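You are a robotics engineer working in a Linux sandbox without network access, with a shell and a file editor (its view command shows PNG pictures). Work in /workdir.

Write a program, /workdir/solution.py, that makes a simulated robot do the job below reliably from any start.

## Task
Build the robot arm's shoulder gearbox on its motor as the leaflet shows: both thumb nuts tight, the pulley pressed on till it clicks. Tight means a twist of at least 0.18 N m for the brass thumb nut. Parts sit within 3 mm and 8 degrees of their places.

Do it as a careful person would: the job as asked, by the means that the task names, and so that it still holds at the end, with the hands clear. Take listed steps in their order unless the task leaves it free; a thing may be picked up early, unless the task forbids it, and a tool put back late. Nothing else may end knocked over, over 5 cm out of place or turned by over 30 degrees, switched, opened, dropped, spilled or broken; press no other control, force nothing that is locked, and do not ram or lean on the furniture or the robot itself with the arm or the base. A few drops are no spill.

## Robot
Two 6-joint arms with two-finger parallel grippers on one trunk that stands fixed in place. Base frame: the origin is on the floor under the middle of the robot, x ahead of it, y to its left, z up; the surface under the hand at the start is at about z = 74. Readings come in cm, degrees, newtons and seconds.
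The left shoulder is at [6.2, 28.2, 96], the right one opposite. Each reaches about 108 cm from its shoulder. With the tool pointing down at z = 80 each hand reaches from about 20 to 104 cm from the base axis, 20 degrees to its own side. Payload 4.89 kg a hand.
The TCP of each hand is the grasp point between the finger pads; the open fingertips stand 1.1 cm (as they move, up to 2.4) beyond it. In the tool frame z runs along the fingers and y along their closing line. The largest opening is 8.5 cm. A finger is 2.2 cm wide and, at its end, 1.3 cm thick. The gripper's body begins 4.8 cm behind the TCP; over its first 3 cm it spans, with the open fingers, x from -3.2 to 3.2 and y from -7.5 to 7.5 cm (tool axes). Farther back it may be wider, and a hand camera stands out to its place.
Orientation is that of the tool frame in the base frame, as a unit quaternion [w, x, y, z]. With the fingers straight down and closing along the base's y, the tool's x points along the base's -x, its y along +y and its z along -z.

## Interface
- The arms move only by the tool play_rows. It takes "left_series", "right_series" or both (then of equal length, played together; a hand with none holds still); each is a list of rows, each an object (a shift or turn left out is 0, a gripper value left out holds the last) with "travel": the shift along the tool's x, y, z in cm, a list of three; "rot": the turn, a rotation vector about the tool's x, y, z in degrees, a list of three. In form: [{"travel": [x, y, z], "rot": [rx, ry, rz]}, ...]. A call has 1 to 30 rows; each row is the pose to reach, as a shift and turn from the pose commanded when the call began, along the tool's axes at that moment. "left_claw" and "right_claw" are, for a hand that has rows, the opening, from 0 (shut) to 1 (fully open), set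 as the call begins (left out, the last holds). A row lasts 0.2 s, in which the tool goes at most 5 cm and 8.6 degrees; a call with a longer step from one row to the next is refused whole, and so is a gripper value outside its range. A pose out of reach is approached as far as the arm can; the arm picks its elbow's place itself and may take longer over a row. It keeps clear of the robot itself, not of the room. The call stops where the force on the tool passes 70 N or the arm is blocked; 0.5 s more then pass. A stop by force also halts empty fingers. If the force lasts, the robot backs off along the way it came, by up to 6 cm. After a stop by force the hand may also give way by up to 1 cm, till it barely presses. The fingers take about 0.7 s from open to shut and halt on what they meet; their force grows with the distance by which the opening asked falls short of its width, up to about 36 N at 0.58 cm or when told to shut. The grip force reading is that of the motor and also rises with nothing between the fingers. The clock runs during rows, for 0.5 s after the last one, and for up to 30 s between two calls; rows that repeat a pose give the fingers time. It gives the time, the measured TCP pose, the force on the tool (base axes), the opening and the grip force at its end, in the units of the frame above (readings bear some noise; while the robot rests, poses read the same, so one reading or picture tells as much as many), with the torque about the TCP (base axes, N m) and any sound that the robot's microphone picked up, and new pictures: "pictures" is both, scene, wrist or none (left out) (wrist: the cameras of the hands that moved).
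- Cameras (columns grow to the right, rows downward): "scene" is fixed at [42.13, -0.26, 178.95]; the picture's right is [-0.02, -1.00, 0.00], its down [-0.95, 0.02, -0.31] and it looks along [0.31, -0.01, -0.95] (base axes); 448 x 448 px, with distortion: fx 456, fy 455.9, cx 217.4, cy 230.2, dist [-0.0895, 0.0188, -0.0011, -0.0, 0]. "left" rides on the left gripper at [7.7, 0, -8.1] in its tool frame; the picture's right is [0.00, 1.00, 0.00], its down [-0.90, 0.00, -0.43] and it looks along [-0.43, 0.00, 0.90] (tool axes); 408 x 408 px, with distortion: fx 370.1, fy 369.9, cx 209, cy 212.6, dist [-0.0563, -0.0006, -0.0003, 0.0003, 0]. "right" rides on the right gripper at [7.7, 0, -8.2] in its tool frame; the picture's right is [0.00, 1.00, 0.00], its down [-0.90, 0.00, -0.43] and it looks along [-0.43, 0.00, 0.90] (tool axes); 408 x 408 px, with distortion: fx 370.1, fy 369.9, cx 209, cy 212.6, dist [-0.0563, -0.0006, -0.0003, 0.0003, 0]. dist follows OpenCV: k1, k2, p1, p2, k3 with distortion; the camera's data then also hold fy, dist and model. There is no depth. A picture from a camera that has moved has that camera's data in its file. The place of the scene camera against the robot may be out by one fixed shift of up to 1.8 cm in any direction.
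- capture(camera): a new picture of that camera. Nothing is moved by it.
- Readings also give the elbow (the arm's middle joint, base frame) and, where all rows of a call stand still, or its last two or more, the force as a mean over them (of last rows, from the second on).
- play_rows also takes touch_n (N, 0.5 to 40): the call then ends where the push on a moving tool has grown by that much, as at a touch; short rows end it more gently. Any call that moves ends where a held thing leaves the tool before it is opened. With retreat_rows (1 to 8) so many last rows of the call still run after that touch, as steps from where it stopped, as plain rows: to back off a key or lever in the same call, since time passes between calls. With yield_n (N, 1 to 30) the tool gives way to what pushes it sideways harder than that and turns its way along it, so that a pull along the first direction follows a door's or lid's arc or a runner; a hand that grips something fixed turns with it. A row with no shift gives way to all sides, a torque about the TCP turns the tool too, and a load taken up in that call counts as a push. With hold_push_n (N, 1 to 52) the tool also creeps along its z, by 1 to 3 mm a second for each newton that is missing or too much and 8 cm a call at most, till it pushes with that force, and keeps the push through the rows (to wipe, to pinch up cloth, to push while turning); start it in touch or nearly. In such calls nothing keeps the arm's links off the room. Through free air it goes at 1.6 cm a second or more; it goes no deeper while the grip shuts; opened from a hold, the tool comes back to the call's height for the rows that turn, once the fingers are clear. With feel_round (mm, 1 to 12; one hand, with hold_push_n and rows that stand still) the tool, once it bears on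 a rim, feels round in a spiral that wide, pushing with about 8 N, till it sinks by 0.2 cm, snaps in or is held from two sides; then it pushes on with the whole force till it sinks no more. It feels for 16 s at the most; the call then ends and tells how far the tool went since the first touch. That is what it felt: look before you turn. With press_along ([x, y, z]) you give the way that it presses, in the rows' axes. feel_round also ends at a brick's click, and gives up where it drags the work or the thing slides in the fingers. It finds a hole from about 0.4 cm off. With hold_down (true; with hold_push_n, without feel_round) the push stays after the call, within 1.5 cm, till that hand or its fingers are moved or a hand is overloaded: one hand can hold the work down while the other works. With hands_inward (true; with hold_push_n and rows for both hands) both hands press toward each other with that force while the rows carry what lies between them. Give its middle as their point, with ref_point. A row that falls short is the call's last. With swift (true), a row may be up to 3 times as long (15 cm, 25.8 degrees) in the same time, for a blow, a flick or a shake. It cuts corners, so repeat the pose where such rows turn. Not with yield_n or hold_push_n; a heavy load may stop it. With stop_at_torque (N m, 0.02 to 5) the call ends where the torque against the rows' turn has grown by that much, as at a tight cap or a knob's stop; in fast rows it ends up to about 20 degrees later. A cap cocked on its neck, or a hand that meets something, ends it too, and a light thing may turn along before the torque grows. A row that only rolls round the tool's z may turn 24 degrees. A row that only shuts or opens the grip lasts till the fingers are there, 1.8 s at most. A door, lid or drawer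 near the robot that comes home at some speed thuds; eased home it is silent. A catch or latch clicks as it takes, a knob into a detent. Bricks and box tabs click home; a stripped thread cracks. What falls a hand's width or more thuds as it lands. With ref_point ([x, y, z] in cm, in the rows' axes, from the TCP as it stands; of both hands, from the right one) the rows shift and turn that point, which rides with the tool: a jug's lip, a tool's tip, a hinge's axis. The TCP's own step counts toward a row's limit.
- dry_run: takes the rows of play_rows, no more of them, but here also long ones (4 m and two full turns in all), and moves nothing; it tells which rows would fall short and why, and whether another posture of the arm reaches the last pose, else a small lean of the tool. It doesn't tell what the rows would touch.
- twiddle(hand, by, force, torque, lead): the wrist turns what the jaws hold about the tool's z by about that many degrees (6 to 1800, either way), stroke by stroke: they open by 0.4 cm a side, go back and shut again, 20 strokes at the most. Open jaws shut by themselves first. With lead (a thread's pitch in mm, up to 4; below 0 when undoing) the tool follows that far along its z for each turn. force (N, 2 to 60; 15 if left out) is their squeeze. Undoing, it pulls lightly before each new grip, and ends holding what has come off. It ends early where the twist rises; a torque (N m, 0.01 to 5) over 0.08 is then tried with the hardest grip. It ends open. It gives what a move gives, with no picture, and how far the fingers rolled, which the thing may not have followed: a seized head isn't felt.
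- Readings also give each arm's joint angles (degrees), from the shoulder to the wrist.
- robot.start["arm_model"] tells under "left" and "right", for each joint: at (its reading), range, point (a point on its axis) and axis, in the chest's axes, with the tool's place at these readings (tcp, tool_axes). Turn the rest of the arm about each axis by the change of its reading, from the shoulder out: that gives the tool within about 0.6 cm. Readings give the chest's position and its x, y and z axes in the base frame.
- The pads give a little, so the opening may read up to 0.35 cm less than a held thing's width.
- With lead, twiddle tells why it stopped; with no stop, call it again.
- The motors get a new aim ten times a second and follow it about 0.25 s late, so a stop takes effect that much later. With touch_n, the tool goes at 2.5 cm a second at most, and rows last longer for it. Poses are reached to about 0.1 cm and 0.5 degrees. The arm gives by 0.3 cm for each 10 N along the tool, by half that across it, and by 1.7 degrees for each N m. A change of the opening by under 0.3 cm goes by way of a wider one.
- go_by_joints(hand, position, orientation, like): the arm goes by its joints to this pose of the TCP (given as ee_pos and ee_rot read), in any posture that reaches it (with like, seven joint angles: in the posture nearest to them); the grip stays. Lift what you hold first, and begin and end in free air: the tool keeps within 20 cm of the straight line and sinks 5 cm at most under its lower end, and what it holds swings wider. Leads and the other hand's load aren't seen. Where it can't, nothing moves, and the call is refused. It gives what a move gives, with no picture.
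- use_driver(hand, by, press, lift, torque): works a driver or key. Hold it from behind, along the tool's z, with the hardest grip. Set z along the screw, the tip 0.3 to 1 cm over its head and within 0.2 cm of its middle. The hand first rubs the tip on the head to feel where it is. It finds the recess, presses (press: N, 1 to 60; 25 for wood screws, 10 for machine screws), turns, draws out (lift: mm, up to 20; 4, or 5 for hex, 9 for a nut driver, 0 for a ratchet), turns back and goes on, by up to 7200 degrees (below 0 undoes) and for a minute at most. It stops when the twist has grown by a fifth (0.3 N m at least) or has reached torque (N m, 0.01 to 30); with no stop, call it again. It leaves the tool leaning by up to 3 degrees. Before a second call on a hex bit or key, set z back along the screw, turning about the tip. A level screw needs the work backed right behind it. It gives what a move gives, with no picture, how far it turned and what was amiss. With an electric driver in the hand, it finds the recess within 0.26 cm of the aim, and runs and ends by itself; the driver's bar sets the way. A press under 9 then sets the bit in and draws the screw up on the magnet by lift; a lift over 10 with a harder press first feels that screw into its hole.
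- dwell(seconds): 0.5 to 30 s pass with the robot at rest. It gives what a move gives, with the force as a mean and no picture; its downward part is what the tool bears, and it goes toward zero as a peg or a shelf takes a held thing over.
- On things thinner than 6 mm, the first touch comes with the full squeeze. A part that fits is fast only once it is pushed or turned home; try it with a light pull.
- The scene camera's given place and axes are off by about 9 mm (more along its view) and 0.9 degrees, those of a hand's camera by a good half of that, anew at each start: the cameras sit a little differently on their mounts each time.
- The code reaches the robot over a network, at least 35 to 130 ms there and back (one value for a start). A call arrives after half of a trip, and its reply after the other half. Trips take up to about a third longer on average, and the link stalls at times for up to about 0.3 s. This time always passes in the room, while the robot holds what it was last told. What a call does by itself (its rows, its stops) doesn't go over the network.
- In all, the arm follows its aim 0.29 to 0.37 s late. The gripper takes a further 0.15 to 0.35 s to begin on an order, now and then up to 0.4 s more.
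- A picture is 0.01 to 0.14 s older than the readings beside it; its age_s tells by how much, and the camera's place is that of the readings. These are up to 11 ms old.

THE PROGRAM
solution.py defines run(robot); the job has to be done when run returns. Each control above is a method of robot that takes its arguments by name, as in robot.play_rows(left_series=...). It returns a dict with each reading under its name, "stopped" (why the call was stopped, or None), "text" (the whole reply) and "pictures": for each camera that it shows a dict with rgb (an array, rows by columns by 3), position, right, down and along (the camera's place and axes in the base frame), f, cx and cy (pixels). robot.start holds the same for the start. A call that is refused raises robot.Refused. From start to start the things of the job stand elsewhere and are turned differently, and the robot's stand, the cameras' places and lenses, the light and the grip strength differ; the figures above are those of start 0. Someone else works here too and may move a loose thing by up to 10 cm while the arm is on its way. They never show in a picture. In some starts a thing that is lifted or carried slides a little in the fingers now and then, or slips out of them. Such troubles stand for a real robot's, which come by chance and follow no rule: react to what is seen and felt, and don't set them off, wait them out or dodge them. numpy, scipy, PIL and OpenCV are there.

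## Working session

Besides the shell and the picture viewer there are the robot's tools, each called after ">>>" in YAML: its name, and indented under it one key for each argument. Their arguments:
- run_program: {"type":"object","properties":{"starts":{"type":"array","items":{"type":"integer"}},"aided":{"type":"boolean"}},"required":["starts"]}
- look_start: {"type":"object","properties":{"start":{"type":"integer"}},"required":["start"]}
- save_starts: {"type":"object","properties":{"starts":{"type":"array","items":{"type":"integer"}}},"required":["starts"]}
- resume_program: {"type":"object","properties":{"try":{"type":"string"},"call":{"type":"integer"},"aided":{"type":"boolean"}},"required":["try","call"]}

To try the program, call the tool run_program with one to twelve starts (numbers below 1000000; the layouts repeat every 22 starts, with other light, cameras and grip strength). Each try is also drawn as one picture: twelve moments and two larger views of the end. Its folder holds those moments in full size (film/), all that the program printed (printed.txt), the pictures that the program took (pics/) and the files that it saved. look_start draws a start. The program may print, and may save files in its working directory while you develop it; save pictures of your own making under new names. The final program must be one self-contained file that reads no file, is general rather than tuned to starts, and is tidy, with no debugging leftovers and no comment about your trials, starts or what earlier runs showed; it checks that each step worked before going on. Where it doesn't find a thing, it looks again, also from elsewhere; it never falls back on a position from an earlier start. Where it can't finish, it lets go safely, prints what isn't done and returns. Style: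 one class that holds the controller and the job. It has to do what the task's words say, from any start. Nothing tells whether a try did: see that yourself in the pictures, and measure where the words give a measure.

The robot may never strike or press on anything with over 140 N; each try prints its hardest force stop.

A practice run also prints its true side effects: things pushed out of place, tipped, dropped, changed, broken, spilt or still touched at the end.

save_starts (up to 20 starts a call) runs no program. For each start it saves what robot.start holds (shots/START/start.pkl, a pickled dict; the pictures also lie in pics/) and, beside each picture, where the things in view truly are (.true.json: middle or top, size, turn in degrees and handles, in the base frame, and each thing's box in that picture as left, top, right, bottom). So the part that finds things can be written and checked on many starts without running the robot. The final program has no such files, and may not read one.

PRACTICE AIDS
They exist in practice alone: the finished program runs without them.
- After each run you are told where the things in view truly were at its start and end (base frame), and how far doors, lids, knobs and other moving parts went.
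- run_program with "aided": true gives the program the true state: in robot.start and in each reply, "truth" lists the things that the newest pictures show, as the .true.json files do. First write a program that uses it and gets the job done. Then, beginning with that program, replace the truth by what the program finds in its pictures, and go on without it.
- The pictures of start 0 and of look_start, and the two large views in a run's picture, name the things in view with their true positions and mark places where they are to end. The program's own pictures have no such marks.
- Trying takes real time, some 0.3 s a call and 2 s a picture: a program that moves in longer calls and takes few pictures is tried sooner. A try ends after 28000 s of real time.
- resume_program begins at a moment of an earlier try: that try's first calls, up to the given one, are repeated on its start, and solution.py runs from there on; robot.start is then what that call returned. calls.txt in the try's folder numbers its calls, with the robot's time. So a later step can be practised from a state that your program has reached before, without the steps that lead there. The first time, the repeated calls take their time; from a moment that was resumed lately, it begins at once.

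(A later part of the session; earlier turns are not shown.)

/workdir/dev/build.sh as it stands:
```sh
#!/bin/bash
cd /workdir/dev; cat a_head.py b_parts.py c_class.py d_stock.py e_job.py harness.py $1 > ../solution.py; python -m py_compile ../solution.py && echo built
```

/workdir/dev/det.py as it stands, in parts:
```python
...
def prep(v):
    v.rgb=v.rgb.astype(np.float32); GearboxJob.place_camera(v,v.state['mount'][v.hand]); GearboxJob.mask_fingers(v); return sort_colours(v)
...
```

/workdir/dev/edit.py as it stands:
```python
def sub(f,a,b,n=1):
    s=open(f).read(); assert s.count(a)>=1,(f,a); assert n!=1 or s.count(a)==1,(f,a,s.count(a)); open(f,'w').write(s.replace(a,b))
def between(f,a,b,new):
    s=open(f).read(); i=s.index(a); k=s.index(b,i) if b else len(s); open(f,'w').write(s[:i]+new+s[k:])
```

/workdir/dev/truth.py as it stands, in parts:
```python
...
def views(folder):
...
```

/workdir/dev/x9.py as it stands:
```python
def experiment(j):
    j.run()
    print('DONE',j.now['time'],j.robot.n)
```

View /tmp/m.png

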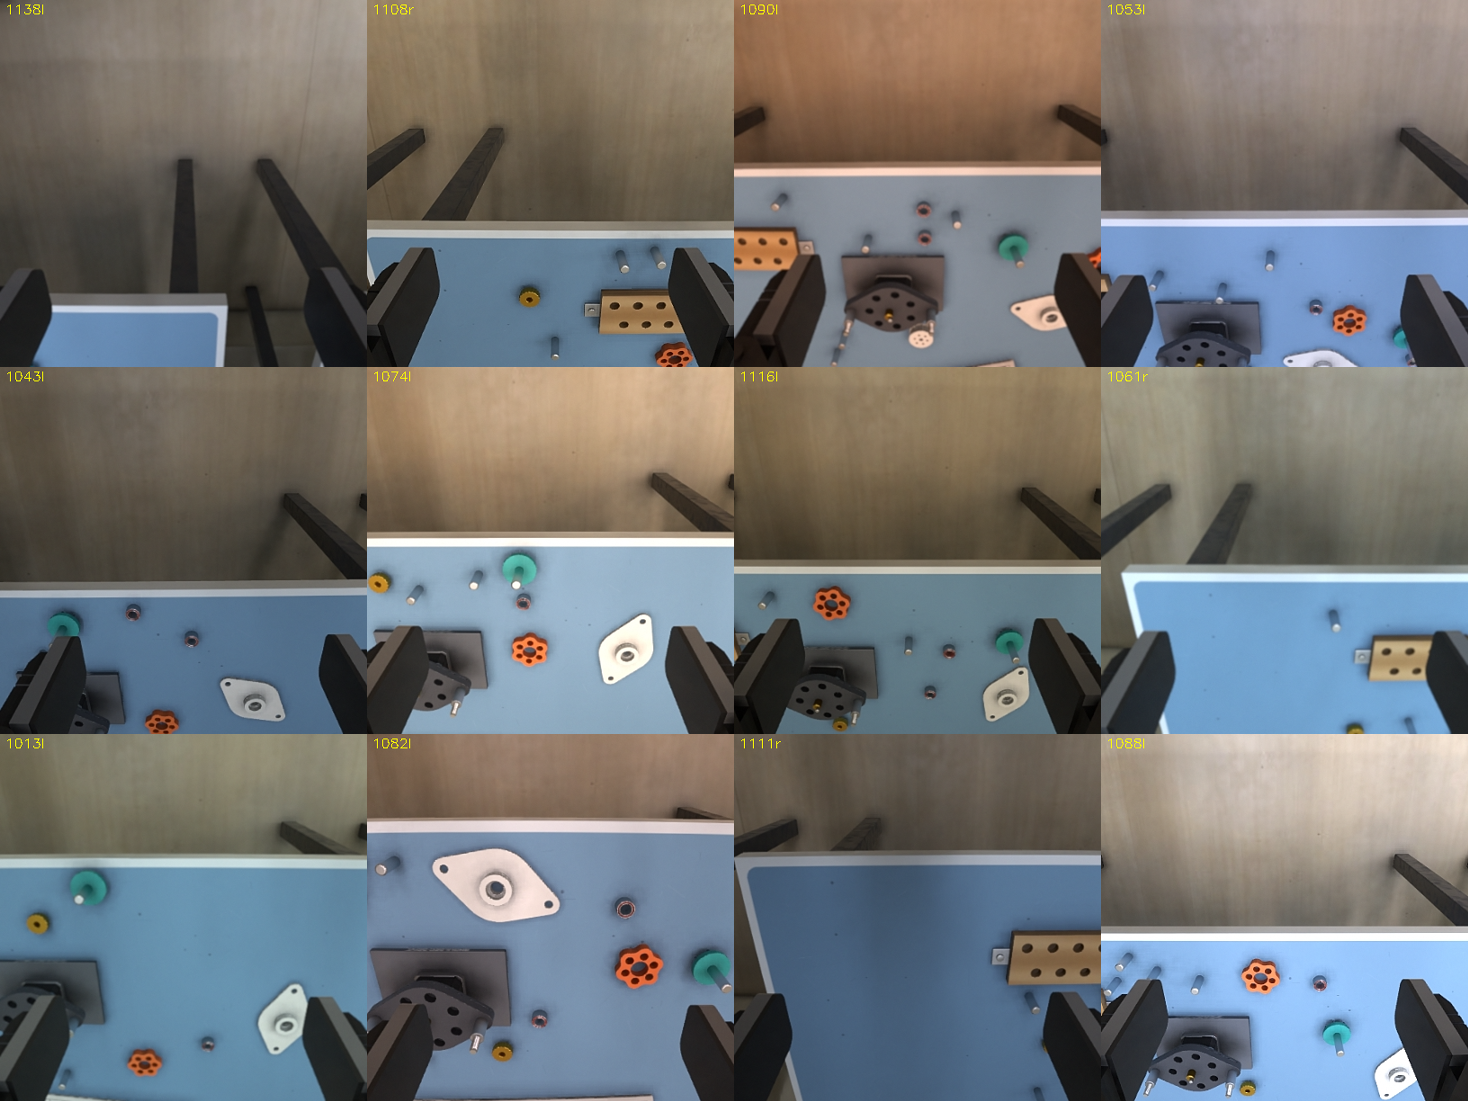

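```bash
cd /workdir/dev; export OMP_NUM_THREADS=1; cat > t40.py <<'EOF'
exec(open('det.py').read())
from multiprocessing import Pool
def new(view,q,drop):
    rgb=cv2.GaussianBlur(view.rgb+4.0,(0,0),2.0)[view.clear>0][::3]
    b=np.log(rgb[:,2]/rgb[:,0])
    return np.median(rgb[b>np.percentile(b,q)-drop],0)
def one(d):
    out=[]
    for v in views(d)[20::2]:
        prep(v); share=(v.masks['table']*v.clear).astype(np.float32).sum()/v.clear.sum()
        out.append((int(d.split('start')[1]),v.n,share,*np.log(new(v,85,0.15)/v.table),*np.log(new(v,90,0.2)/v.table),*np.log(new(v,80,0.12)/v.table)))
    return out
D=[d for r in ('030','031','036') for d in sorted(glob.glob(f'../runs/{r}_start*'))]
with Pool(2) as P: A=np.array(sum(P.map(one,D),[]))
np.set_printoptions(precision=3); print(A.shape,np.percentile(A[:,2],[0,0.2,1,5,50]))
for k in (3,6,9):
    e=A[:,k:k+3]; print(np.percentile(e.mean(1),[0,1,10,50,90,99,100]),np.percentile(e[:,2]-e[:,0],[0,1,10,50,90,99,100]))
print(A[np.argsort(-abs(A[:,3:6]).max(1))[:12]]); print(A[np.argsort(A[:,2])[:8]])
EOF
python t40.py
```

```text
(1634, 12) [0.003 0.006 0.188 0.466 0.659]
[-0.018 -0.006 -0.001  0.001  0.007  0.055  1.28 ] [-0.959 -0.012 -0.005 -0.001  0.004  0.007  0.02 ]
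[-0.307 -0.007 -0.002  0.001  0.006  0.054  1.286] [-0.959 -0.012 -0.005 -0.001  0.004  0.007  0.318]
[-0.018 -0.005 -0.001  0.002  0.008  0.056  1.285] [-0.961 -0.012 -0.005 -0.     0.004  0.007  0.02 ]
[[141.    545.      0.01    1.842   1.072   0.928   1.849   1.078   0.932   1.842   1.071   0.941]
 [123.    398.      0.01    1.728   1.01    0.84    1.738   1.016   0.844   1.722   1.008   0.845]
 [221.    423.      0.007   1.715   0.976   0.776   1.717   0.981   0.779   1.71    0.972   0.772]
 [246.    374.      0.014   1.699   0.923   0.755   1.7     0.923   0.755   1.7     0.923   0.754]
 [131.    412.      0.009   1.698   0.972   0.786   1.698   0.972   0.786   1.697   0.971   0.785]
 [125.    691.      0.011   1.696   0.984   0.838   1.696   0.983   0.836   1.696   0.984   0.84 ]
 [127.    396.      0.01    1.673   0.97    0.807   1.677   0.973   0.808   1.671   0.968   0.807]
 [250.    370.      0.011   1.669   0.89    0.71    1.669   0.89    0.709   1.664   0.885   0.703]
 [227.    393.      0.011   1.651   0.914   0.756   1.651   0.913   0.755   1.65    0.912   0.753]
 [126.    434.      0.009   1.595   0.92    0.766   1.594   0.919   0.765   1.595   0.919   0.766]
 [245.    569.      0.009   1.552   0.882   0.704   1.552   0.882   0.704   1.549   0.878   0.701]
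 [124.    453.      0.009   1.51    0.839   0.675   1.527   0.869   0.713   1.519   0.852   0.69 ]]
[[228.    370.      0.003   1.456   0.837   0.601   1.455   0.836   0.6     1.453   0.835   0.598]
 [244.    626.      0.004   0.761   0.395   0.067   0.749   0.379   0.05    0.663   0.309   0.02 ]
 [236.    660.      0.006   0.708   0.414   0.079   0.707   0.413   0.078   0.705   0.412   0.077]
 [130.    487.      0.006   0.714   0.401   0.083   0.713   0.4     0.082   0.711   0.399   0.081]
 [221.    423.      0.007   1.715   0.976   0.776   1.717   0.981   0.779   1.71    0.972   0.772]
 [245.    569.      0.009   1.552   0.882   0.704   1.552   0.882   0.704   1.549   0.878   0.701]
 [126.    434.      0.009   1.595   0.92    0.766   1.594   0.919   0.765   1.595   0.919   0.766]
 [131.    412.      0.009   1.698   0.972   0.786   1.698   0.972   0.786   1.697   0.971   0.785]]
```

```bash
cd /workdir/dev; export OMP_NUM_THREADS=1; python - <<'EOF'
from edit import *
between('b_parts.py','''    """The view, with masks of its colours as judged against the table's."""''','    warm, verdant = red','''    """The view, with masks of its colours as judged against the table's, which is the bluest large thing in it."""
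    rgb = cv2.GaussianBlur(view.rgb + 4.0, (0, 0), 0.8)
    blueness = cv2.blur(np.log(rgb[..., 2] / rgb[..., 0]), (7, 7))[view.clear > 0]
    view.table = np.median(rgb[view.clear > 0][blueness > np.percentile(blueness, 85) - 0.15], 0)
    red, green, blue = np.moveaxis(np.log(rgb / view.table), -1, 0)
''')
EOF
grep -n -A8 "^def sort_colours" b_parts.py; python t40.py | head -3; ./build.sh x9.py
```

```text
156:def sort_colours(view):
157-    """The view, with masks of its colours as judged against the table's, which is the bluest large thing in it."""
158-    rgb = cv2.GaussianBlur(view.rgb + 4.0, (0, 0), 0.8)
159-    blueness = cv2.blur(np.log(rgb[..., 2] / rgb[..., 0]), (7, 7))[view.clear > 0]
160-    view.table = np.median(rgb[view.clear > 0][blueness > np.percentile(blueness, 85) - 0.15], 0)
161-    red, green, blue = np.moveaxis(np.log(rgb / view.table), -1, 0)
162-    warm, verdant = red - blue, green - (red + blue) / 2
163-    grey = ramp(warm, 0.15, 0.35) * ramp(warm, 0.85, 0.7) * ramp(abs(verdant + 0.03), 0.13, 0.08)
164-    orange = ramp(warm, 1.0, 1.2) * ramp(verdant, 0.02, -0.05)
(1634, 12) [0.185 0.24  0.354 0.475 0.662]
[-0.006 -0.003 -0.001 -0.     0.     0.001  0.003] [-0.004 -0.002 -0.001 -0.     0.     0.001  0.003]
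[-0.293 -0.005 -0.002 -0.001  0.     0.001  0.025] [-0.007 -0.004 -0.002 -0.     0.     0.001  0.313]
built
```

>>> run_program:
  starts: [249,1090,1074,1116,1061,1013,1082,1053,1111,1088,1039,1038]

```text
start 249: the program ran to its end; ended at 1941 s after 764 calls; force stops 0; side effects: none; picture: runs/045_start249/film.png
truly, at the start (base frame, cm): steel bearing middle [72.4, 19.6, 74.6], turned 160.0 degrees; steel bearing middle [74.2, 29.6, 74.6], turned -142.0 degrees; orange lobed disc middle [81.5, 39.0, 74.6], turned -14.0 degrees; steel ring pin middle [86.5, -10.8, 75.7], turned -62.0 degrees; steel ring pin middle [72.3, -17.3, 75.7], turned -48.0 degrees; steel ring pin middle [78.5, 22.2, 75.7], turned 13.0 degrees; steel ring pin middle [68.9, -10.3, 75.7], turned -156.0 degrees; steel ring pin middle [85.4, -3.9, 75.7], turned 77.0 degrees; steel ring pin middle [86.6, 25.0, 75.7], turned 21.0 degrees; steel ring pin middle [82.2, 25.8, 75.7], turned -175.0 degrees; teal output rotor middle [70.9, 9.3, 76.8], turned -93.0 degrees; white gearbox cover middle [106.7, 37.1, 74.8], turned -9.0 degrees; brass thumb nut middle [72.6, 2.0, 74.7], turned 82.0 degrees; brass thumb nut middle [99.7, 5.4, 74.7], turned 114.0 degrees; white timing pulley middle [100.2, -7.8, 74.9], turned 168.0 degrees; shoulder motor middle [86.0, 10.0, 79.3], turned -90.0 degrees
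truly, at the end (base frame, cm): steel ring pin middle [83.5, 8.0, 81.1], turned -66.0 degrees; steel ring pin middle [82.9, 10.7, 81.1], turned 168.0 degrees; white gearbox cover middle [86.0, 10.0, 83.7], turned -91.0 degrees; brass thumb nut middle [86.0, 4.2, 84.1], turned 73.0 degrees; brass thumb nut middle [86.0, 15.8, 84.1], turned 139.0 degrees; white timing pulley middle [86.0, 10.0, 86.1], turned -150.0 degrees
Trouble: the pin is not seen in its seat.
The gearbox is built: both nuts are tight and the pulley has clicked.

start 1090: the program ran to its end; ended at 1327 s after 618 calls; force stops 0; side effects: none; picture: runs/045_start1090/film.png
truly, at the start (base frame, cm): steel bearing middle [67.1, 19.9, 74.6], turned 163.0 degrees; steel bearing middle [71.9, 20.0, 74.6], turned -148.0 degrees; orange lobed disc middle [77.1, 47.8, 74.6], turned 39.0 degrees; steel ring pin middle [97.4, 3.6, 75.7], turned 96.0 degrees; steel ring pin middle [92.5, 5.6, 75.7], turned 17.0 degrees; steel ring pin middle [72.2, 11.5, 75.7], turned 56.0 degrees; steel ring pin middle [88.3, -3.2, 75.7], turned 167.0 degrees; steel ring pin middle [65.3, -0.3, 75.7], turned 152.0 degrees; steel ring pin middle [68.2, 24.4, 75.7], turned 123.0 degrees; steel ring pin middle [75.4, -16.5, 74.6], turned -169.0 degrees; teal output rotor middle [73.4, 33.2, 76.8], turned -8.0 degrees; white gearbox cover middle [87.8, 41.4, 74.8], turned -103.0 degrees; brass thumb nut middle [66.8, -13.6, 74.7], turned -8.0 degrees; brass thumb nut middle [82.5, -17.5, 74.7], turned 87.0 degrees; white timing pulley middle [92.4, 19.2, 74.9], turned 18.0 degrees; shoulder motor middle [81.0, 15.0, 79.3], turned -90.0 degrees
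truly, at the end (base frame, cm): steel ring pin middle [77.9, 15.7, 81.1], turned 146.0 degrees; white gearbox cover middle [81.0, 15.0, 83.7], turned -90.0 degrees; brass thumb nut middle [81.0, 9.2, 84.1], turned -5.0 degrees; brass thumb nut middle [80.9, 20.8, 84.1], turned 81.0 degrees; white timing pulley middle [81.0, 15.0, 86.1], turned 30.0 degrees
The gearbox is built: both nuts are tight and the pulley has clicked.

start 1074: the program ran to its end; ended at 1454 s after 601 calls; force stops 0; side effects: none; picture: runs/045_start1074/film.png
truly, at the start (base frame, cm): steel bearing middle [82.8, -11.0, 74.6], turned 77.0 degrees; steel bearing middle [70.2, 14.5, 74.6], turned -158.0 degrees; orange lobed disc middle [78.7, 15.0, 74.6], turned 25.0 degrees; steel ring pin middle [93.5, -8.9, 75.7], turned -176.0 degrees; steel ring pin middle [68.5, 0.0, 75.7], turned -82.0 degrees; steel ring pin middle [92.6, -16.1, 75.7], turned 6.0 degrees; steel ring pin middle [84.3, -18.7, 75.7], turned 100.0 degrees; steel ring pin middle [65.9, -18.4, 75.7], turned 40.0 degrees; steel ring pin middle [64.0, -12.6, 75.7], turned 41.0 degrees; steel ring pin middle [66.2, 8.6, 75.7], turned -39.0 degrees; teal output rotor middle [64.8, 14.2, 76.8], turned -90.0 degrees; white gearbox cover middle [79.2, 29.5, 74.8], turned -19.0 degrees; brass thumb nut middle [67.1, -5.0, 74.7], turned -60.0 degrees; brass thumb nut middle [67.1, -24.0, 74.7], turned 62.0 degrees; white timing pulley middle [95.1, -25.1, 74.9], turned 158.0 degrees; shoulder motor middle [81.0, 0.0, 79.3], turned -90.0 degrees
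truly, at the end (base frame, cm): steel bearing middle [81.0, 0.0, 84.4], turned 31.0 degrees; steel ring pin middle [78.4, -2.0, 81.1], turned 123.0 degrees; teal output rotor middle [81.0, 0.0, 83.5], turned -89.0 degrees; white gearbox cover middle [81.0, 0.0, 83.7], turned -90.0 degrees; brass thumb nut middle [80.9, -5.8, 84.1], turned -90.0 degrees; brass thumb nut middle [80.9, 5.8, 84.1], turned 71.0 degrees; white timing pulley middle [81.0, 0.0, 86.1], turned 150.0 degrees
Trouble: the fingers missed the disc.
The gearbox is built: both nuts are tight and the pulley has clicked.

start 1116: the program ran to its end; ended at 1348 s after 626 calls; force stops 0; side effects: none; picture: runs/045_start1116/film.png
truly, at the start (base frame, cm): steel bearing middle [90.3, 22.2, 74.6], turned 147.0 degrees; steel bearing middle [81.0, 25.1, 74.6], turned -88.0 degrees; orange lobed disc middle [71.8, 7.2, 74.6], turned -169.0 degrees; steel ring pin middle [86.5, -6.8, 75.7], turned -136.0 degrees; steel ring pin middle [98.0, -14.2, 75.7], turned -39.0 degrees; steel ring pin middle [78.9, 18.6, 75.7], turned -132.0 degrees; steel ring pin middle [70.8, -14.3, 75.7], turned 35.0 degrees; steel ring pin middle [93.4, -10.2, 75.7], turned 110.0 degrees; steel ring pin middle [70.6, -2.1, 75.7], turned 4.0 degrees; steel ring pin middle [90.2, -6.9, 75.7], turned -56.0 degrees; teal output rotor middle [78.7, 34.5, 76.8], turned -163.0 degrees; white gearbox cover middle [91.5, 35.7, 74.8], turned 161.0 degrees; brass thumb nut middle [77.5, -31.3, 74.7], turned -9.0 degrees; brass thumb nut middle [98.5, 5.6, 74.7], turned -172.0 degrees; white timing pulley middle [89.2, -17.5, 74.9], turned -3.0 degrees
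truly, at the end (base frame, cm): steel ring pin middle [82.9, 5.7, 81.1], turned 125.0 degrees; white gearbox cover middle [86.0, 4.9, 83.7], turned 90.0 degrees; brass thumb nut middle [86.0, -0.8, 84.1], turned 0.0 degrees; brass thumb nut middle [86.0, 10.8, 84.1], turned -165.0 degrees; white timing pulley middle [86.0, 5.0, 86.1], turned 30.0 degrees
The gearbox is built: both nuts are tight and the pulley has clicked.

start 1061: the program ran to its end; ended at 1351 s after 560 calls; force stops 0; side effects: none; picture: runs/045_start1061/film.png
truly, at the start (base frame, cm): steel bearing middle [79.0, -11.5, 74.6], turned -4.0 degrees; steel bearing middle [91.3, -11.0, 74.6], turned -155.0 degrees; orange lobed disc middle [70.7, 31.0, 74.6], turned 28.0 degrees; steel ring pin middle [87.5, -19.9, 75.7], turned 91.0 degrees; steel ring pin middle [71.9, 5.5, 75.7], turned -161.0 degrees; steel ring pin middle [65.3, -4.4, 75.7], turned -68.0 degrees; steel ring pin middle [66.8, -33.2, 75.7], turned -104.0 degrees; steel ring pin middle [68.1, 1.0, 75.7], turned 151.0 degrees; steel ring pin middle [72.8, -4.2, 75.7], turned -139.0 degrees; steel ring pin middle [95.5, -5.1, 75.7], turned 125.0 degrees; teal output rotor middle [79.7, 15.7, 76.8], turned -18.0 degrees; white gearbox cover middle [91.3, 19.2, 74.8], turned -120.0 degrees; brass thumb nut middle [89.4, -28.3, 74.7], turned -157.0 degrees; brass thumb nut middle [70.0, 13.1, 74.7], turned 102.0 degrees; white timing pulley middle [61.8, -11.2, 74.9], turned -20.0 degrees; shoulder motor middle [81.0, 0.0, 79.3], turned -90.0 degrees
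truly, at the end (base frame, cm): steel bearing middle [81.0, 0.0, 84.4], turned -14.0 degrees; steel ring pin middle [83.5, -2.0, 81.1], turned -119.0 degrees; teal output rotor middle [81.0, 0.0, 83.5], turned -30.0 degrees; white gearbox cover middle [81.0, 0.0, 83.7], turned -90.0 degrees; brass thumb nut middle [81.0, 5.8, 84.1], turned -144.0 degrees; brass thumb nut middle [81.0, -5.8, 84.1], turned 62.0 degrees; white timing pulley middle [81.0, 0.0, 86.1], turned -30.0 degrees
The gearbox is built: both nuts are tight and the pulley has clicked.

start 1013: the program ran to its end; ended at 1564 s after 665 calls; force stops 0; side effects: none; picture: runs/045_start1013/film.png
truly, at the start (base frame, cm): steel bearing middle [90.7, 24.0, 74.6], turned -66.0 degrees; steel bearing middle [66.4, -6.9, 74.6], turned -164.0 degrees; orange lobed disc middle [95.0, 13.7, 74.6], turned -56.0 degrees; steel ring pin middle [93.0, -15.7, 75.7], turned -38.0 degrees; steel ring pin middle [89.8, -20.8, 75.7], turned 92.0 degrees; steel ring pin middle [78.4, -34.3, 75.7], turned 5.0 degrees; steel ring pin middle [81.2, -12.1, 75.7], turned 175.0 degrees; steel ring pin middle [98.0, 0.1, 75.7], turned -87.0 degrees; steel ring pin middle [85.6, -13.7, 75.7], turned -79.0 degrees; steel ring pin middle [74.1, -31.5, 74.6], turned -2.0 degrees; teal output rotor middle [64.4, 8.5, 76.8], turned 11.0 degrees; white gearbox cover middle [86.3, 35.8, 74.8], turned -6.0 degrees; brass thumb nut middle [69.4, 1.1, 74.7], turned -44.0 degrees; brass thumb nut middle [98.1, -25.8, 74.7], turned -136.0 degrees; white timing pulley middle [93.5, -9.8, 74.9], turned 111.0 degrees; shoulder motor middle [81.0, 0.0, 79.3], turned -90.0 degrees
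truly, at the end (base frame, cm): steel bearing middle [81.0, 0.0, 84.4], turned -90.0 degrees; steel ring pin middle [77.9, 0.7, 81.1], turned -76.0 degrees; teal output rotor middle [81.0, 0.0, 83.5], turned 32.0 degrees; white gearbox cover middle [81.0, -0.1, 83.7], turned -90.0 degrees; brass thumb nut middle [81.0, -5.8, 84.1], turned -85.0 degrees; brass thumb nut middle [81.0, 5.8, 84.1], turned -128.0 degrees; white timing pulley middle [81.0, 0.0, 86.1], turned 90.0 degrees
Trouble: the fingers missed the bearing.
The gearbox is built: both nuts are tight and the pulley has clicked.

start 1082: the program ran to its end; ended at 1331 s after 561 calls; force stops 0; side effects: none; picture: runs/045_start1082/film.png
truly, at the start (base frame, cm): steel bearing middle [70.0, 16.2, 74.6], turned -122.0 degrees; steel bearing middle [85.5, 6.7, 74.6], turned 28.0 degrees; orange lobed disc middle [77.6, 18.6, 74.6], turned -101.0 degrees; steel ring pin middle [65.8, -20.4, 75.7], turned 52.0 degrees; steel ring pin middle [68.5, -13.0, 75.7], turned 90.0 degrees; steel ring pin middle [92.7, -9.3, 75.7], turned 119.0 degrees; steel ring pin middle [64.8, -12.0, 75.7], turned -123.0 degrees; steel ring pin middle [65.1, -8.2, 75.7], turned -79.0 degrees; steel ring pin middle [82.3, -28.1, 75.7], turned -129.0 degrees; steel ring pin middle [64.8, -30.0, 75.7], turned -115.0 degrees; teal output rotor middle [77.4, 27.0, 76.8], turned 156.0 degrees; white gearbox cover middle [67.8, 2.5, 74.8], turned 70.0 degrees; brass thumb nut middle [90.6, -38.3, 74.7], turned 118.0 degrees; brass thumb nut middle [91.1, 1.6, 74.7], turned -179.0 degrees; white timing pulley middle [92.8, -27.9, 74.9], turned 43.0 degrees; shoulder motor middle [81.0, -5.0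, 79.3], turned -90.0 degrees
truly, at the end (base frame, cm): steel bearing middle [81.0, -5.0, 84.4], turned 87.0 degrees; steel ring pin middle [77.9, -4.3, 81.1], turned -113.0 degrees; teal output rotor middle [81.0, -5.0, 83.5], turned 151.0 degrees; white gearbox cover middle [81.0, -5.1, 83.7], turned 90.0 degrees; brass thumb nut middle [81.0, -10.8, 84.1], turned 110.0 degrees; brass thumb nut middle [81.0, 0.8, 84.1], turned -146.0 degrees; white timing pulley middle [81.0, -5.0, 86.1], turned 30.0 degrees
The gearbox is built: both nuts are tight and the pulley has clicked.

start 1053: the program ran to its end; ended at 1525 s after 686 calls; force stops 0; side effects: none; picture: runs/045_start1053/film.png
truly, at the start (base frame, cm): steel bearing middle [81.2, 26.8, 74.6], turned 161.0 degrees; steel bearing middle [93.7, 43.8, 74.6], turned 65.0 degrees; orange lobed disc middle [84.2, 32.2, 74.6], turned -90.0 degrees; steel ring pin middle [77.4, 12.7, 75.7], turned -154.0 degrees; steel ring pin middle [95.1, 11.0, 75.7], turned 11.0 degrees; steel ring pin middle [96.2, -0.1, 75.7], turned 143.0 degrees; steel ring pin middle [75.2, 3.5, 75.7], turned -65.0 degrees; steel ring pin middle [96.1, 15.5, 75.7], turned 138.0 degrees; steel ring pin middle [71.6, 20.1, 75.7], turned 53.0 degrees; steel ring pin middle [85.7, -18.3, 75.7], turned 11.0 degrees; teal output rotor middle [87.5, 41.7, 76.8], turned 33.0 degrees; white gearbox cover middle [95.3, 28.4, 74.8], turned -104.0 degrees; brass thumb nut middle [88.5, -10.9, 74.7], turned 46.0 degrees; brass thumb nut middle [101.0, 8.6, 74.7], turned -34.0 degrees; white timing pulley middle [93.0, -16.9, 74.9], turned 103.0 degrees
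truly, at the end (base frame, cm): steel ring pin middle [82.9, 10.7, 81.1], turned -152.0 degrees; steel ring pin middle [83.5, 8.0, 81.1], turned -4.0 degrees; white gearbox cover middle [86.1, 10.0, 83.7], turned -90.0 degrees; brass thumb nut middle [86.0, 4.2, 84.1], turned 31.0 degrees; brass thumb nut middle [86.0, 15.8, 84.1], turned -24.0 degrees; white timing pulley middle [86.0, 10.0, 86.1], turned 150.0 degrees
The gearbox is built: both nuts are tight and the pulley has clicked.

start 1111: the program ran to its end; ended at 1524 s after 652 calls; force stops 0; side effects: none; picture: runs/045_start1111/film.png
truly, at the start (base frame, cm): steel bearing middle [69.1, -1.3, 74.6], turned 132.0 degrees; steel bearing middle [92.7, 35.6, 74.6], turned -33.0 degrees; orange lobed disc middle [68.0, 25.0, 74.6], turned -165.0 degrees; steel ring pin middle [99.6, -10.0, 75.7], turned 142.0 degrees; steel ring pin middle [69.7, 17.4, 75.7], turned -87.0 degrees; steel ring pin middle [69.7, 6.7, 75.7], turned 8.0 degrees; steel ring pin middle [79.6, -3.4, 75.7], turned 145.0 degrees; steel ring pin middle [95.4, 14.7, 75.7], turned -19.0 degrees; steel ring pin middle [72.0, 13.5, 75.7], turned -101.0 degrees; steel ring pin middle [80.3, -14.1, 75.7], turned 81.0 degrees; teal output rotor middle [69.4, 38.2, 76.8], turned -39.0 degrees; white gearbox cover middle [81.5, 31.9, 74.8], turned 173.0 degrees; brass thumb nut middle [65.2, 3.2, 74.7], turned -90.0 degrees; brass thumb nut middle [88.8, -9.6, 74.7], turned 118.0 degrees; white timing pulley middle [92.3, 1.8, 74.9], turned 133.0 degrees; shoulder motor middle [81.0, 10.0, 79.3], turned -90.0 degrees
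truly, at the end (base frame, cm): steel ring pin middle [78.5, 8.0, 81.1], turned 87.0 degrees; steel ring pin middle [77.9, 10.7, 81.1], turned 101.0 degrees; white gearbox cover middle [81.0, 10.0, 83.7], turned 90.0 degrees; brass thumb nut middle [81.0, 15.8, 84.1], turned -81.0 degrees; brass thumb nut middle [81.0, 4.2, 84.1], turned 116.0 degrees; white timing pulley middle [81.0, 10.0, 86.1], turned -150.0 degrees
Trouble: the nut slipped out of the fingers.
Trouble: the fingers missed the nut.
The gearbox is built: both nuts are tight and the pulley has clicked.

start 1088: the program ran to its end; ended at 1637 s after 742 calls; force stops 0; side effects: none; picture: runs/045_start1088/film.png
truly, at the start (base frame, cm): steel bearing middle [77.3, -1.7, 74.6], turned -5.0 degrees; steel bearing middle [73.9, 23.8, 74.6], turned 93.0 degrees; orange lobed disc middle [72.7, 15.1, 74.6], turned 48.0 degrees; steel ring pin middle [87.5, -10.1, 75.7], turned 28.0 degrees; steel ring pin middle [69.6, -4.0, 75.7], turned 22.0 degrees; steel ring pin middle [99.7, -16.4, 75.7], turned -94.0 degrees; steel ring pin middle [73.5, 6.0, 75.7], turned 112.0 degrees; steel ring pin middle [73.9, -6.7, 75.7], turned -106.0 degrees; steel ring pin middle [75.7, -26.7, 75.7], turned 160.0 degrees; steel ring pin middle [71.9, -0.2, 75.7], turned 68.0 degrees; teal output rotor middle [83.3, 26.9, 76.8], turned 45.0 degrees; white gearbox cover middle [93.5, 38.5, 74.8], turned 168.0 degrees; brass thumb nut middle [96.6, 12.0, 74.7], turned 169.0 degrees; brass thumb nut middle [69.9, -15.3, 74.7], turned 154.0 degrees; white timing pulley middle [90.4, -29.7, 74.9], turned -62.0 degrees
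truly, at the end (base frame, cm): steel ring pin middle [82.9, 5.7, 81.1], turned 90.0 degrees; white gearbox cover middle [86.0, 4.9, 83.7], turned 90.0 degrees; brass thumb nut middle [86.0, 10.8, 84.1], turned -141.0 degrees; brass thumb nut middle [86.0, -0.8, 84.1], turned 117.0 degrees; white timing pulley middle [86.0, 5.0, 86.1], turned -28.0 degrees
Trouble: the pin slipped out of the fingers.
Trouble: the pin slipped out of the fingers.
The gearbox is built: both nuts are tight and the pulley has clicked.

start 1039: the program ran to its end; ended at 1439 s after 618 calls; force stops 0; side effects: none; picture: runs/045_start1039/film.png
truly, at the start (base frame, cm): steel bearing middle [79.0, -11.5, 74.6], turned -4.0 degrees; steel bearing middle [91.3, -11.0, 74.6], turned -155.0 degrees; orange lobed disc middle [70.7, 31.0, 74.6], turned 28.0 degrees; steel ring pin middle [87.5, -19.9, 75.7], turned 91.0 degrees; steel ring pin middle [71.9, 5.5, 75.7], turned -161.0 degrees; steel ring pin middle [65.3, -4.4, 75.7], turned -68.0 degrees; steel ring pin middle [66.8, -33.2, 75.7], turned -104.0 degrees; steel ring pin middle [68.1, 1.0, 75.7], turned 151.0 degrees; steel ring pin middle [72.8, -4.2, 75.7], turned -139.0 degrees; steel ring pin middle [95.5, -5.1, 75.7], turned 125.0 degrees; teal output rotor middle [79.7, 15.7, 76.8], turned -18.0 degrees; white gearbox cover middle [91.3, 19.2, 74.8], turned -120.0 degrees; brass thumb nut middle [89.4, -28.3, 74.7], turned -157.0 degrees; brass thumb nut middle [70.0, 13.1, 74.7], turned 102.0 degrees; white timing pulley middle [61.8, -11.2, 74.9], turned -20.0 degrees; shoulder motor middle [81.0, 0.0, 79.3], turned -90.0 degrees
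truly, at the end (base frame, cm): steel bearing middle [81.0, 0.0, 84.4], turned -15.0 degrees; steel ring pin middle [77.9, 0.7, 81.1], turned -74.0 degrees; steel ring pin middle [78.5, -2.0, 81.1], turned 74.0 degrees; teal output rotor middle [81.0, 0.0, 83.5], turned -30.0 degrees; white gearbox cover middle [81.0, 0.0, 83.7], turned -89.0 degrees; brass thumb nut middle [81.0, 5.8, 84.1], turned -170.0 degrees; brass thumb nut middle [81.0, -5.8, 84.1], turned 58.0 degrees; white timing pulley middle [81.0, 0.0, 86.1], turned -30.0 degrees
Trouble: the pin slipped out of the fingers.
The gearbox is built: both nuts are tight and the pulley has clicked.

start 1038: the program ran to its end; ended at 1228 s after 560 calls; force stops 0; side effects: none; picture: runs/045_start1038/film.png
truly, at the start (base frame, cm): steel bearing middle [70.0, 16.2, 74.6], turned -122.0 degrees; steel bearing middle [85.5, 6.7, 74.6], turned 28.0 degrees; orange lobed disc middle [77.6, 18.6, 74.6], turned -101.0 degrees; steel ring pin middle [92.7, -9.3, 75.7], turned 119.0 degrees; steel ring pin middle [65.1, -8.2, 75.7], turned -79.0 degrees; steel ring pin middle [82.3, -28.1, 75.7], turned -129.0 degrees; steel ring pin middle [64.8, -30.0, 75.7], turned -115.0 degrees; teal output rotor middle [77.4, 27.0, 76.8], turned 156.0 degrees; white gearbox cover middle [67.8, 2.5, 74.8], turned 70.0 degrees; brass thumb nut middle [90.6, -38.3, 74.7], turned 118.0 degrees; brass thumb nut middle [91.1, 1.6, 74.7], turned -179.0 degrees; white timing pulley middle [92.8, -27.9, 74.9], turned 43.0 degrees; shoulder motor middle [81.0, -5.0, 79.3], turned -90.0 degrees
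truly, at the end (base frame, cm): steel bearing middle [81.0, -5.0, 84.4], turned 87.0 degrees; steel ring pin middle [77.9, -4.3, 81.1], turned -113.0 degrees; teal output rotor middle [81.0, -5.0, 83.5], turned 150.0 degrees; white gearbox cover middle [81.0, -5.1, 83.7], turned 90.0 degrees; brass thumb nut middle [81.0, -10.8, 84.1], turned 104.0 degrees; brass thumb nut middle [81.0, 0.8, 84.1], turned -151.0 degrees; white timing pulley middle [81.0, -5.0, 86.1], turned 30.0 degrees
The gearbox is built: both nuts are tight and the pulley has clicked.
```

```bash
cd /workdir/dev; export OMP_NUM_THREADS=1; mkdir -p good3; cp a_head.py b_parts.py c_class.py d_stock.py e_job.py good3/; grep -n -B22 -A25 "Trouble" ../runs/045_start249/out.txt | cut -c1-260; cat t11.py
```

```text
18-locate 142 disc [81.34 39.   73.97] [0.08 0.02 0.  ] 16.49 0.94 0.95
19-pick 142 278.8 disc [81.42 39.03 73.97] left 0 [16.49  0.    0.  ] 4.03
20-in hand 149 disc [81.44 38.98 73.97] [0.04 0.01 0.  ] 16.48 0.62 0.7
21-gripped 150 5.1 [0.02 0.   2.36] 22.8
22-in hand 152 disc [85.99  9.79 84.09] [ 0.02 -0.03  0.  ] 0.25 0.36 0.64
23-lowered 160 disc [ 0.04 -0.    0.01] [ 0.  -0.2  6.5] [-59.9   -0.53  -0.23]
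24-release 160 disc [86.04  9.7  80.38]
25-inspect 165 disc [85.99  9.7  80.37] [ 0.02 -0.03  0.  ] 0.1 0.92 0.78
26-FITTED disc 2 315.8
27-locate 169 pin [82.24 25.8  73.97] [-0.08  0.03  0.  ] 0.0 1.0 1.0
28-pick 169 323.0 pin [82.16 25.84 73.97] left 0 [-0.  0.  0.] 2.23
29-in hand 176 pin [82.15 25.74 73.97] [0.11 0.05 0.  ] -0.0 0.97 0.38
30-gripped 177 1.2 [0.04 0.   4.92] 22.6
31-in hand 179 pin [85.99  6.76 83.31] [-0.02  0.14  0.  ] -0.0 0.99 0.75
32-   #185 t=365.8 play_rows l {'hold_push_n': 12.0, 'feel_round': 2.0} pos=[86.05, 6.71, 85.88] F=[-1.3, -2.3, 5.8] w=1.16 | the left tool went since the first touch: [0.07, -0.05, -0.55]
33-   #188 t=369.9 play_rows l {'touch_n': 8.0} pos=[85.98, 6.63, 85.76] F=[0.1, -0.6, 0.4] w=1.16 | stopped in row 4 (left hand): TOUCH
34-   #189 t=377.5 play_rows l {'hold_push_n': 12.0, 'feel_round': 3.0} pos=[86.01, 6.17, 84.06] F=[0.1, -0.8, 0.5] w=1.16 | the left tool went since the first touch: [0.06, -0.52, -1.7] stopped in row 3 (left hand): it sank and bears again, or is held from tw
35-lowered 189 pin [ 0.02 -0.69 -0.23] [ 0.1 -0.8  0.5] [90.    0.16  0.  ]
36-release 189 pin [86.01  6.12 79.14]
37-inspect 194 pin [85.99  6.8  79.37] [-0.04 -0.46  0.  ] -0.0 1.0 0.78
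38-inspect 196 pin [85.99  6.8  79.37] [ 0.24 -0.57  0.  ] -0.0 1.0 0.81
39-inspect 198 pin [85.99  6.8  79.37] [ 0.12 -0.99  0.  ] 0.0 0.93 0.75
40:Trouble: the pin is not seen in its seat.
41-inspect 202 pin [85.99  6.8  79.37] [ 0.11 -1.    0.  ] 0.0 0.93 0.75
42-inspect 204 pin [85.99  6.8  79.37] [ 0.27 -0.58  0.  ] -0.0 1.0 0.69
43-inspect 206 pin [85.99  6.8  79.37] [ 0.1  -0.99  0.  ] 0.0 0.95 0.62
44-survey 227 {'pin'} 11 [('pin', [68.7, -10.2, 0.0], 0.98)]
45-locate 230 pin [ 68.74 -10.2   73.97] [ 0.12 -0.09  0.  ] 0.0 1.0 0.97
46-search_all 240 {'pin'} [('pin', [86.0, 6.1, 5.9], 0.79), ('lying pin', [86.0, 5.0, 8.3], 0.5), ('pin', [87.0, 3.3, -5.7], 0.24), ('lying pin', [80.8, -12.3, 2.0], 0.21)]
47-search 250 4 [('pin', [85.9, 6.1, 5.9], 0.83), ('lying pin', [86.0, 5.0, 8.3], 0.54)]
48-examine 250 [('pin', [86.0, 6.1, 5.9], 0.79)] -> [('pin', [85.9, 6.1, 6.4], 0.83)] 0.0
49-stock 250 set() [('cover', [106.5, 37.1]), ('bearing', [72.3, 19.7]), ('pulley', [100.2, -7.9]), ('rotor', [70.8, 9.3]), ('nut', [72.3, 2.0]), ('nut', [99.5, 5.4]), ('pin', [86.4, -10.8]), ('pin', [72.3, -17.2]), ('pin', [85.4, -3.9]), ('pin', [86.6, 24.9])
50-search 260 4 [('pin', [86.0, 6.1, 5.9], 0.85), ('lying pin', [85.9, 5.0, 8.3], 0.55)]
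51-examine 260 [('pin', [85.9, 6.1, 6.4], 0.83)] -> [('pin', [86.0, 6.1, 6.4], 0.85)] 0.0
52-pick 260 553.5 pin [85.99  6.07 80.37] left 0 [-90.   0.   0.] 0.59
53-gripped 267 1.17 [-0.    0.    4.87] 23.0
54-put_aside 267 pin [86.07  6.05 82.32]
55-   #271 t=579.5 play_rows l {'touch_n': 3.0} pos=[95.04, 22.51, 79.31] F=[-0.1, -0.1, 1.7] w=1.17 | stopped in row 3 (left hand): TOUCH
56-release 271 pin [95.09 22.54 74.44]
57-put down 273 [('pin', [95.1, 22.5, 0.0], 0.0)]
58-locate 277 pin [95.09 22.54 73.97] [-0.9   0.04  0.  ] -0.0 1.0 1.0
59-pick 277 589.0 pin [94.19 22.58 73.97] left 0 [-0.  0.  0.] 4.07
60-in hand 284 pin [94.19 22.54 73.97] [0.11 0.06 0.  ] 0.0 0.99 0.31
61-gripped 285 1.2 [-0.02  0.    4.92] 22.6
62-in hand 287 pin [86.09  6.7  83.31] [-0.12  0.72  0.  ] -0.0 0.15 0.44
63-lowered 296 pin [ 0.01  0.03 -0.01] [-0.9  0.9  7. ] [-90.16   0.16  -0.32]
64-release 296 pin [86.    6.83 79.36]
65-inspect 301 pin [85.99  6.8  79.37] [0.03 0.   0.  ] -0.0 1.0 1.0
exec(open('det.py').read())
ims=[]
for a in sys.argv[1:]:
    f,n=a.split(':'); V=views(f'../runs/{f}'); n=int(n)
    v=min(V,key=lambda v:abs(v.n-n)); im=np.ascontiguousarray(v.rgb[...,::-1]); cv2.putText(im,f'{f} {v.n}',(5,15),0,0.5,(0,255,255),1); ims.append(im)
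mont(ims,'/tmp/m.png',min(3,len(ims)),1.2)
```

```bash
cd /workdir/dev; export OMP_NUM_THREADS=1; for s in 1074 1013 1111; do echo == $s; grep -B6 -A8 "Trouble" ../runs/045_start$s/out.txt | cut -c1-200; done; cat digest.py
```

```text
== 1074
lowered 115 bearing [ 0.03 -0.03  0.02] [-2.4  1.5  7.2] [-90.4    0.41   0.24]
release 115 bearing [81.02 -0.31 80.43]
inspect 120 bearing [81.   -0.29 80.41] [0.02 0.02 0.  ] 0.0 0.98 0.94
FITTED bearing 1 231.1
locate 124 disc [78.75 15.01 74.01] [-0.05  0.02  0.  ] 55.13 0.92 0.94
pick 124 236.6 disc [78.7  15.03 74.01] left 0 [-64.87   0.     0.  ] 3.22
Trouble: the fingers missed the disc.
inspect 135 disc [81.   -0.29 80.41] [0.34 0.16 0.  ] 43.46 0.0 0.27
inspect 137 disc [81.   -0.29 80.41] [0.84 0.03 0.  ] 3.96 0.0 0.28
inspect 139 disc [81.   -0.29 80.41] [ 0.24 -0.54  0.  ] 52.64 0.0 0.23
survey 160 {'pin'} 12 [('pin', [64.0, -12.6, 0.0], 0.99), ('pin', [66.1, 8.6, 0.0], 0.8), ('lying pin', [101.5, -24.0, 0.0], 0.57)]
locate 163 pin [ 64.05 -12.59  74.01] [-0.06  0.02  0.  ] -0.0 1.0 1.0
locate 168 pin [66.15  8.56 74.01] [-0.01  0.02  0.  ] -0.0 0.74 1.0
stock 168 set() [('disc', [85.5, 14.6]), ('pulley', [95.1, -25.0]), ('bearing', [82.8, -11.1]), ('rotor', [64.8, 14.3]), ('nut', [66.9, -4.9]), ('nut', [66.9, -24.0]), ('pin', [92.5, -16.0]), ('cover'
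locate 172 disc [85.5  14.56 74.01] [-0.05  0.08  0.  ] 50.4 0.93 0.94
== 1013
motor [80.99 -0.   80.42] -89.89
survey 80 set() 15 [('lying pin', [74.1, -31.7, 0.0], 0.92)]
stock 80 set() [('disc', [94.9, 13.6]), ('pulley', [93.4, -9.9]), ('nut', [97.9, -26.0]), ('bearing', [90.6, 24.0]), ('bearing', [66.3, -6.9]), ('rotor', [64.3, 8.5]), ('nut', [69.1, 1.0]), ('cover', 
locate 83 bearing [66.29 -6.9  74.02] [ 0.11 -0.07  0.  ] -0.0 0.97 0.83
pick 83 168.9 bearing [66.4  -6.97 74.02] right 0 [20.  0.  0.] 4.05
Trouble: the fingers missed the bearing.
inspect 94 bearing [80.99 -0.3  80.42] [-0.54  0.13  0.  ] -0.0 0.0 0.39
inspect 96 bearing [80.99 -0.3  80.42] [-0.53 -0.67  0.  ] -0.0 0.0 0.39
inspect 98 bearing [80.99 -0.3  80.42] [-0.28 -0.86  0.  ] -0.0 0.0 0.42
survey 119 {'pin'} 14 [('pin', [72.1, -29.0, 0.0], 0.8), ('lying pin', [74.1, -31.5, 0.0], 0.96)]
locate 124 lying pin [ 74.09 -31.5   74.02] [ 0.11 -0.04  0.  ] 87.86 1.0 0.75
stock 124 set() [('disc', [94.9, 13.6]), ('pulley', [93.4, -9.9]), ('bearing', [69.7, -3.3]), ('nut', [97.9, -26.0]), ('rotor', [64.3, 8.5]), ('cover', [86.2, 35.7]), ('bearing', [90.7, 24.0]), ('nut'
locate 128 bearing [69.74 -3.3  74.02] [0.12 0.02 0.  ] 0.0 0.98 0.97
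pick 128 264.8 bearing [69.86 -3.28 74.02] right 0 [60.  0.  0.] 0.9
== 1111
locate 444 nut [65.11  3.16 74.  ] [0.15 0.02 0.  ] -0.0 1.0 1.0
locate2 444 nut [65.26  3.18 74.  ] [-0.  0.  0.] -0.0 1.0 1.0
pick 444 766.8 nut [65.26  3.18 74.  ] left 0 [-20.   0.   0.] 3.06
in hand 451 nut [65.25  3.14 74.  ] [ 0.01 -0.    0.  ] 0.0 0.82 0.33
gripped 452 2.78 [0.01 0.   2.84] 26.5
   #453 t=783.1 play_rows l {} pos=[73.07, 3.69, 84.56] F=[-0.1, 0.7, 0.1] w=0.0 | stopped in row 10 (left hand): the held thing left the tool; the commanded pose is now the measured one
Trouble: the nut slipped out of the fingers.
survey 477 set() 4 []
stock 477 set() [('nut', [88.7, -9.6]), ('pulley', [92.3, 1.8]), ('nut', [68.6, 3.6]), ('bearing', [69.2, -1.2])]
locate 480 nut [88.66 -9.59 74.  ] [ 0.15 -0.04  0.  ] 0.0 1.0 0.98
locate2 480 nut [88.81 -9.63 74.  ] [-0.  0.  0.] 0.0 1.0 0.98
pick 480 839.9 nut [88.81 -9.63 74.  ] right 0 [10.  0.  0.] 3.98
in hand 487 nut [88.82 -9.69 74.  ] [-0.29  0.15  0.  ] -0.0 0.75 0.17
gripped 488 2.72 [-0.    0.    2.69] 27.0
in hand 490 nut [81.13  4.32 86.57] [-0.02 -0.01  0.  ] 0.0 0.8 0.38
--
release 500 nut [80.99  4.18 83.37]
inspect 505 nut [81.03  4.21 83.4 ] [-0.03 -0.01  0.  ] -0.0 1.0 0.88
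FITTED nut 12 1068.4
locate 510 nut [68.56  3.61 74.  ] [ 0.2  -0.08  0.  ] -0.0 1.0 1.0
locate2 510 nut [68.76  3.53 74.  ] [-0.  0.  0.] -0.0 1.0 1.0
pick 510 1080.3 nut [68.76  3.53 74.  ] left 0 [-40.   0.   0.] 1.24
Trouble: the fingers missed the nut.
survey 540 set() 3 []
locate 543 nut [63.31 -2.69 74.  ] [0.18 0.1  0.  ] -0.0 1.0 1.0
locate2 543 nut [63.49 -2.59 74.  ] [ 0. -0.  0.] 0.0 1.0 1.0
stock 543 set() [('pulley', [92.3, 1.8]), ('nut', [63.5, -2.6]), ('bearing', [69.0, -1.2])]
locate 548 nut [63.49 -2.59 74.  ] [-0.    0.01  0.  ] 0.0 1.0 1.0
locate2 548 nut [63.49 -2.58 74.  ] [ 0. -0.  0.] 0.0 1.0 1.0
pick 548 1162.7 nut [63.49 -2.58 74.  ] left 0 [-30.   0.   0.] 2.12
in hand 555 nut [63.5  -2.57 74.  ] [-0.   -0.01  0.  ] 0.0 0.86 0.48
import sys,re,glob
for f in sorted(glob.glob(sys.argv[1]+'/out.txt'),key=lambda f:int(f.split('start')[1].split('/')[0])):
    print('=====',f)
    for l in open(f):
        l=re.sub(r'\s{2,}',' ',l.rstrip()).replace('the commanded pose is now the measured one','').replace('play_rows ','')
        if len(sys.argv)<3:
            if l.startswith(('locate','gripped','in hand','inspect','release','lowered','drive','motor','pick','FITTED')): continue
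            if l.startswith(' #') and (l.endswith(('TOUCH','|')) or 'fingers rolled' in l): continue
        if l.startswith('stock'): l=l[:l.index('[')]+str(l.count('(\''))+(' lying' if 'lying' in l else '')
        print(l[:330])
```

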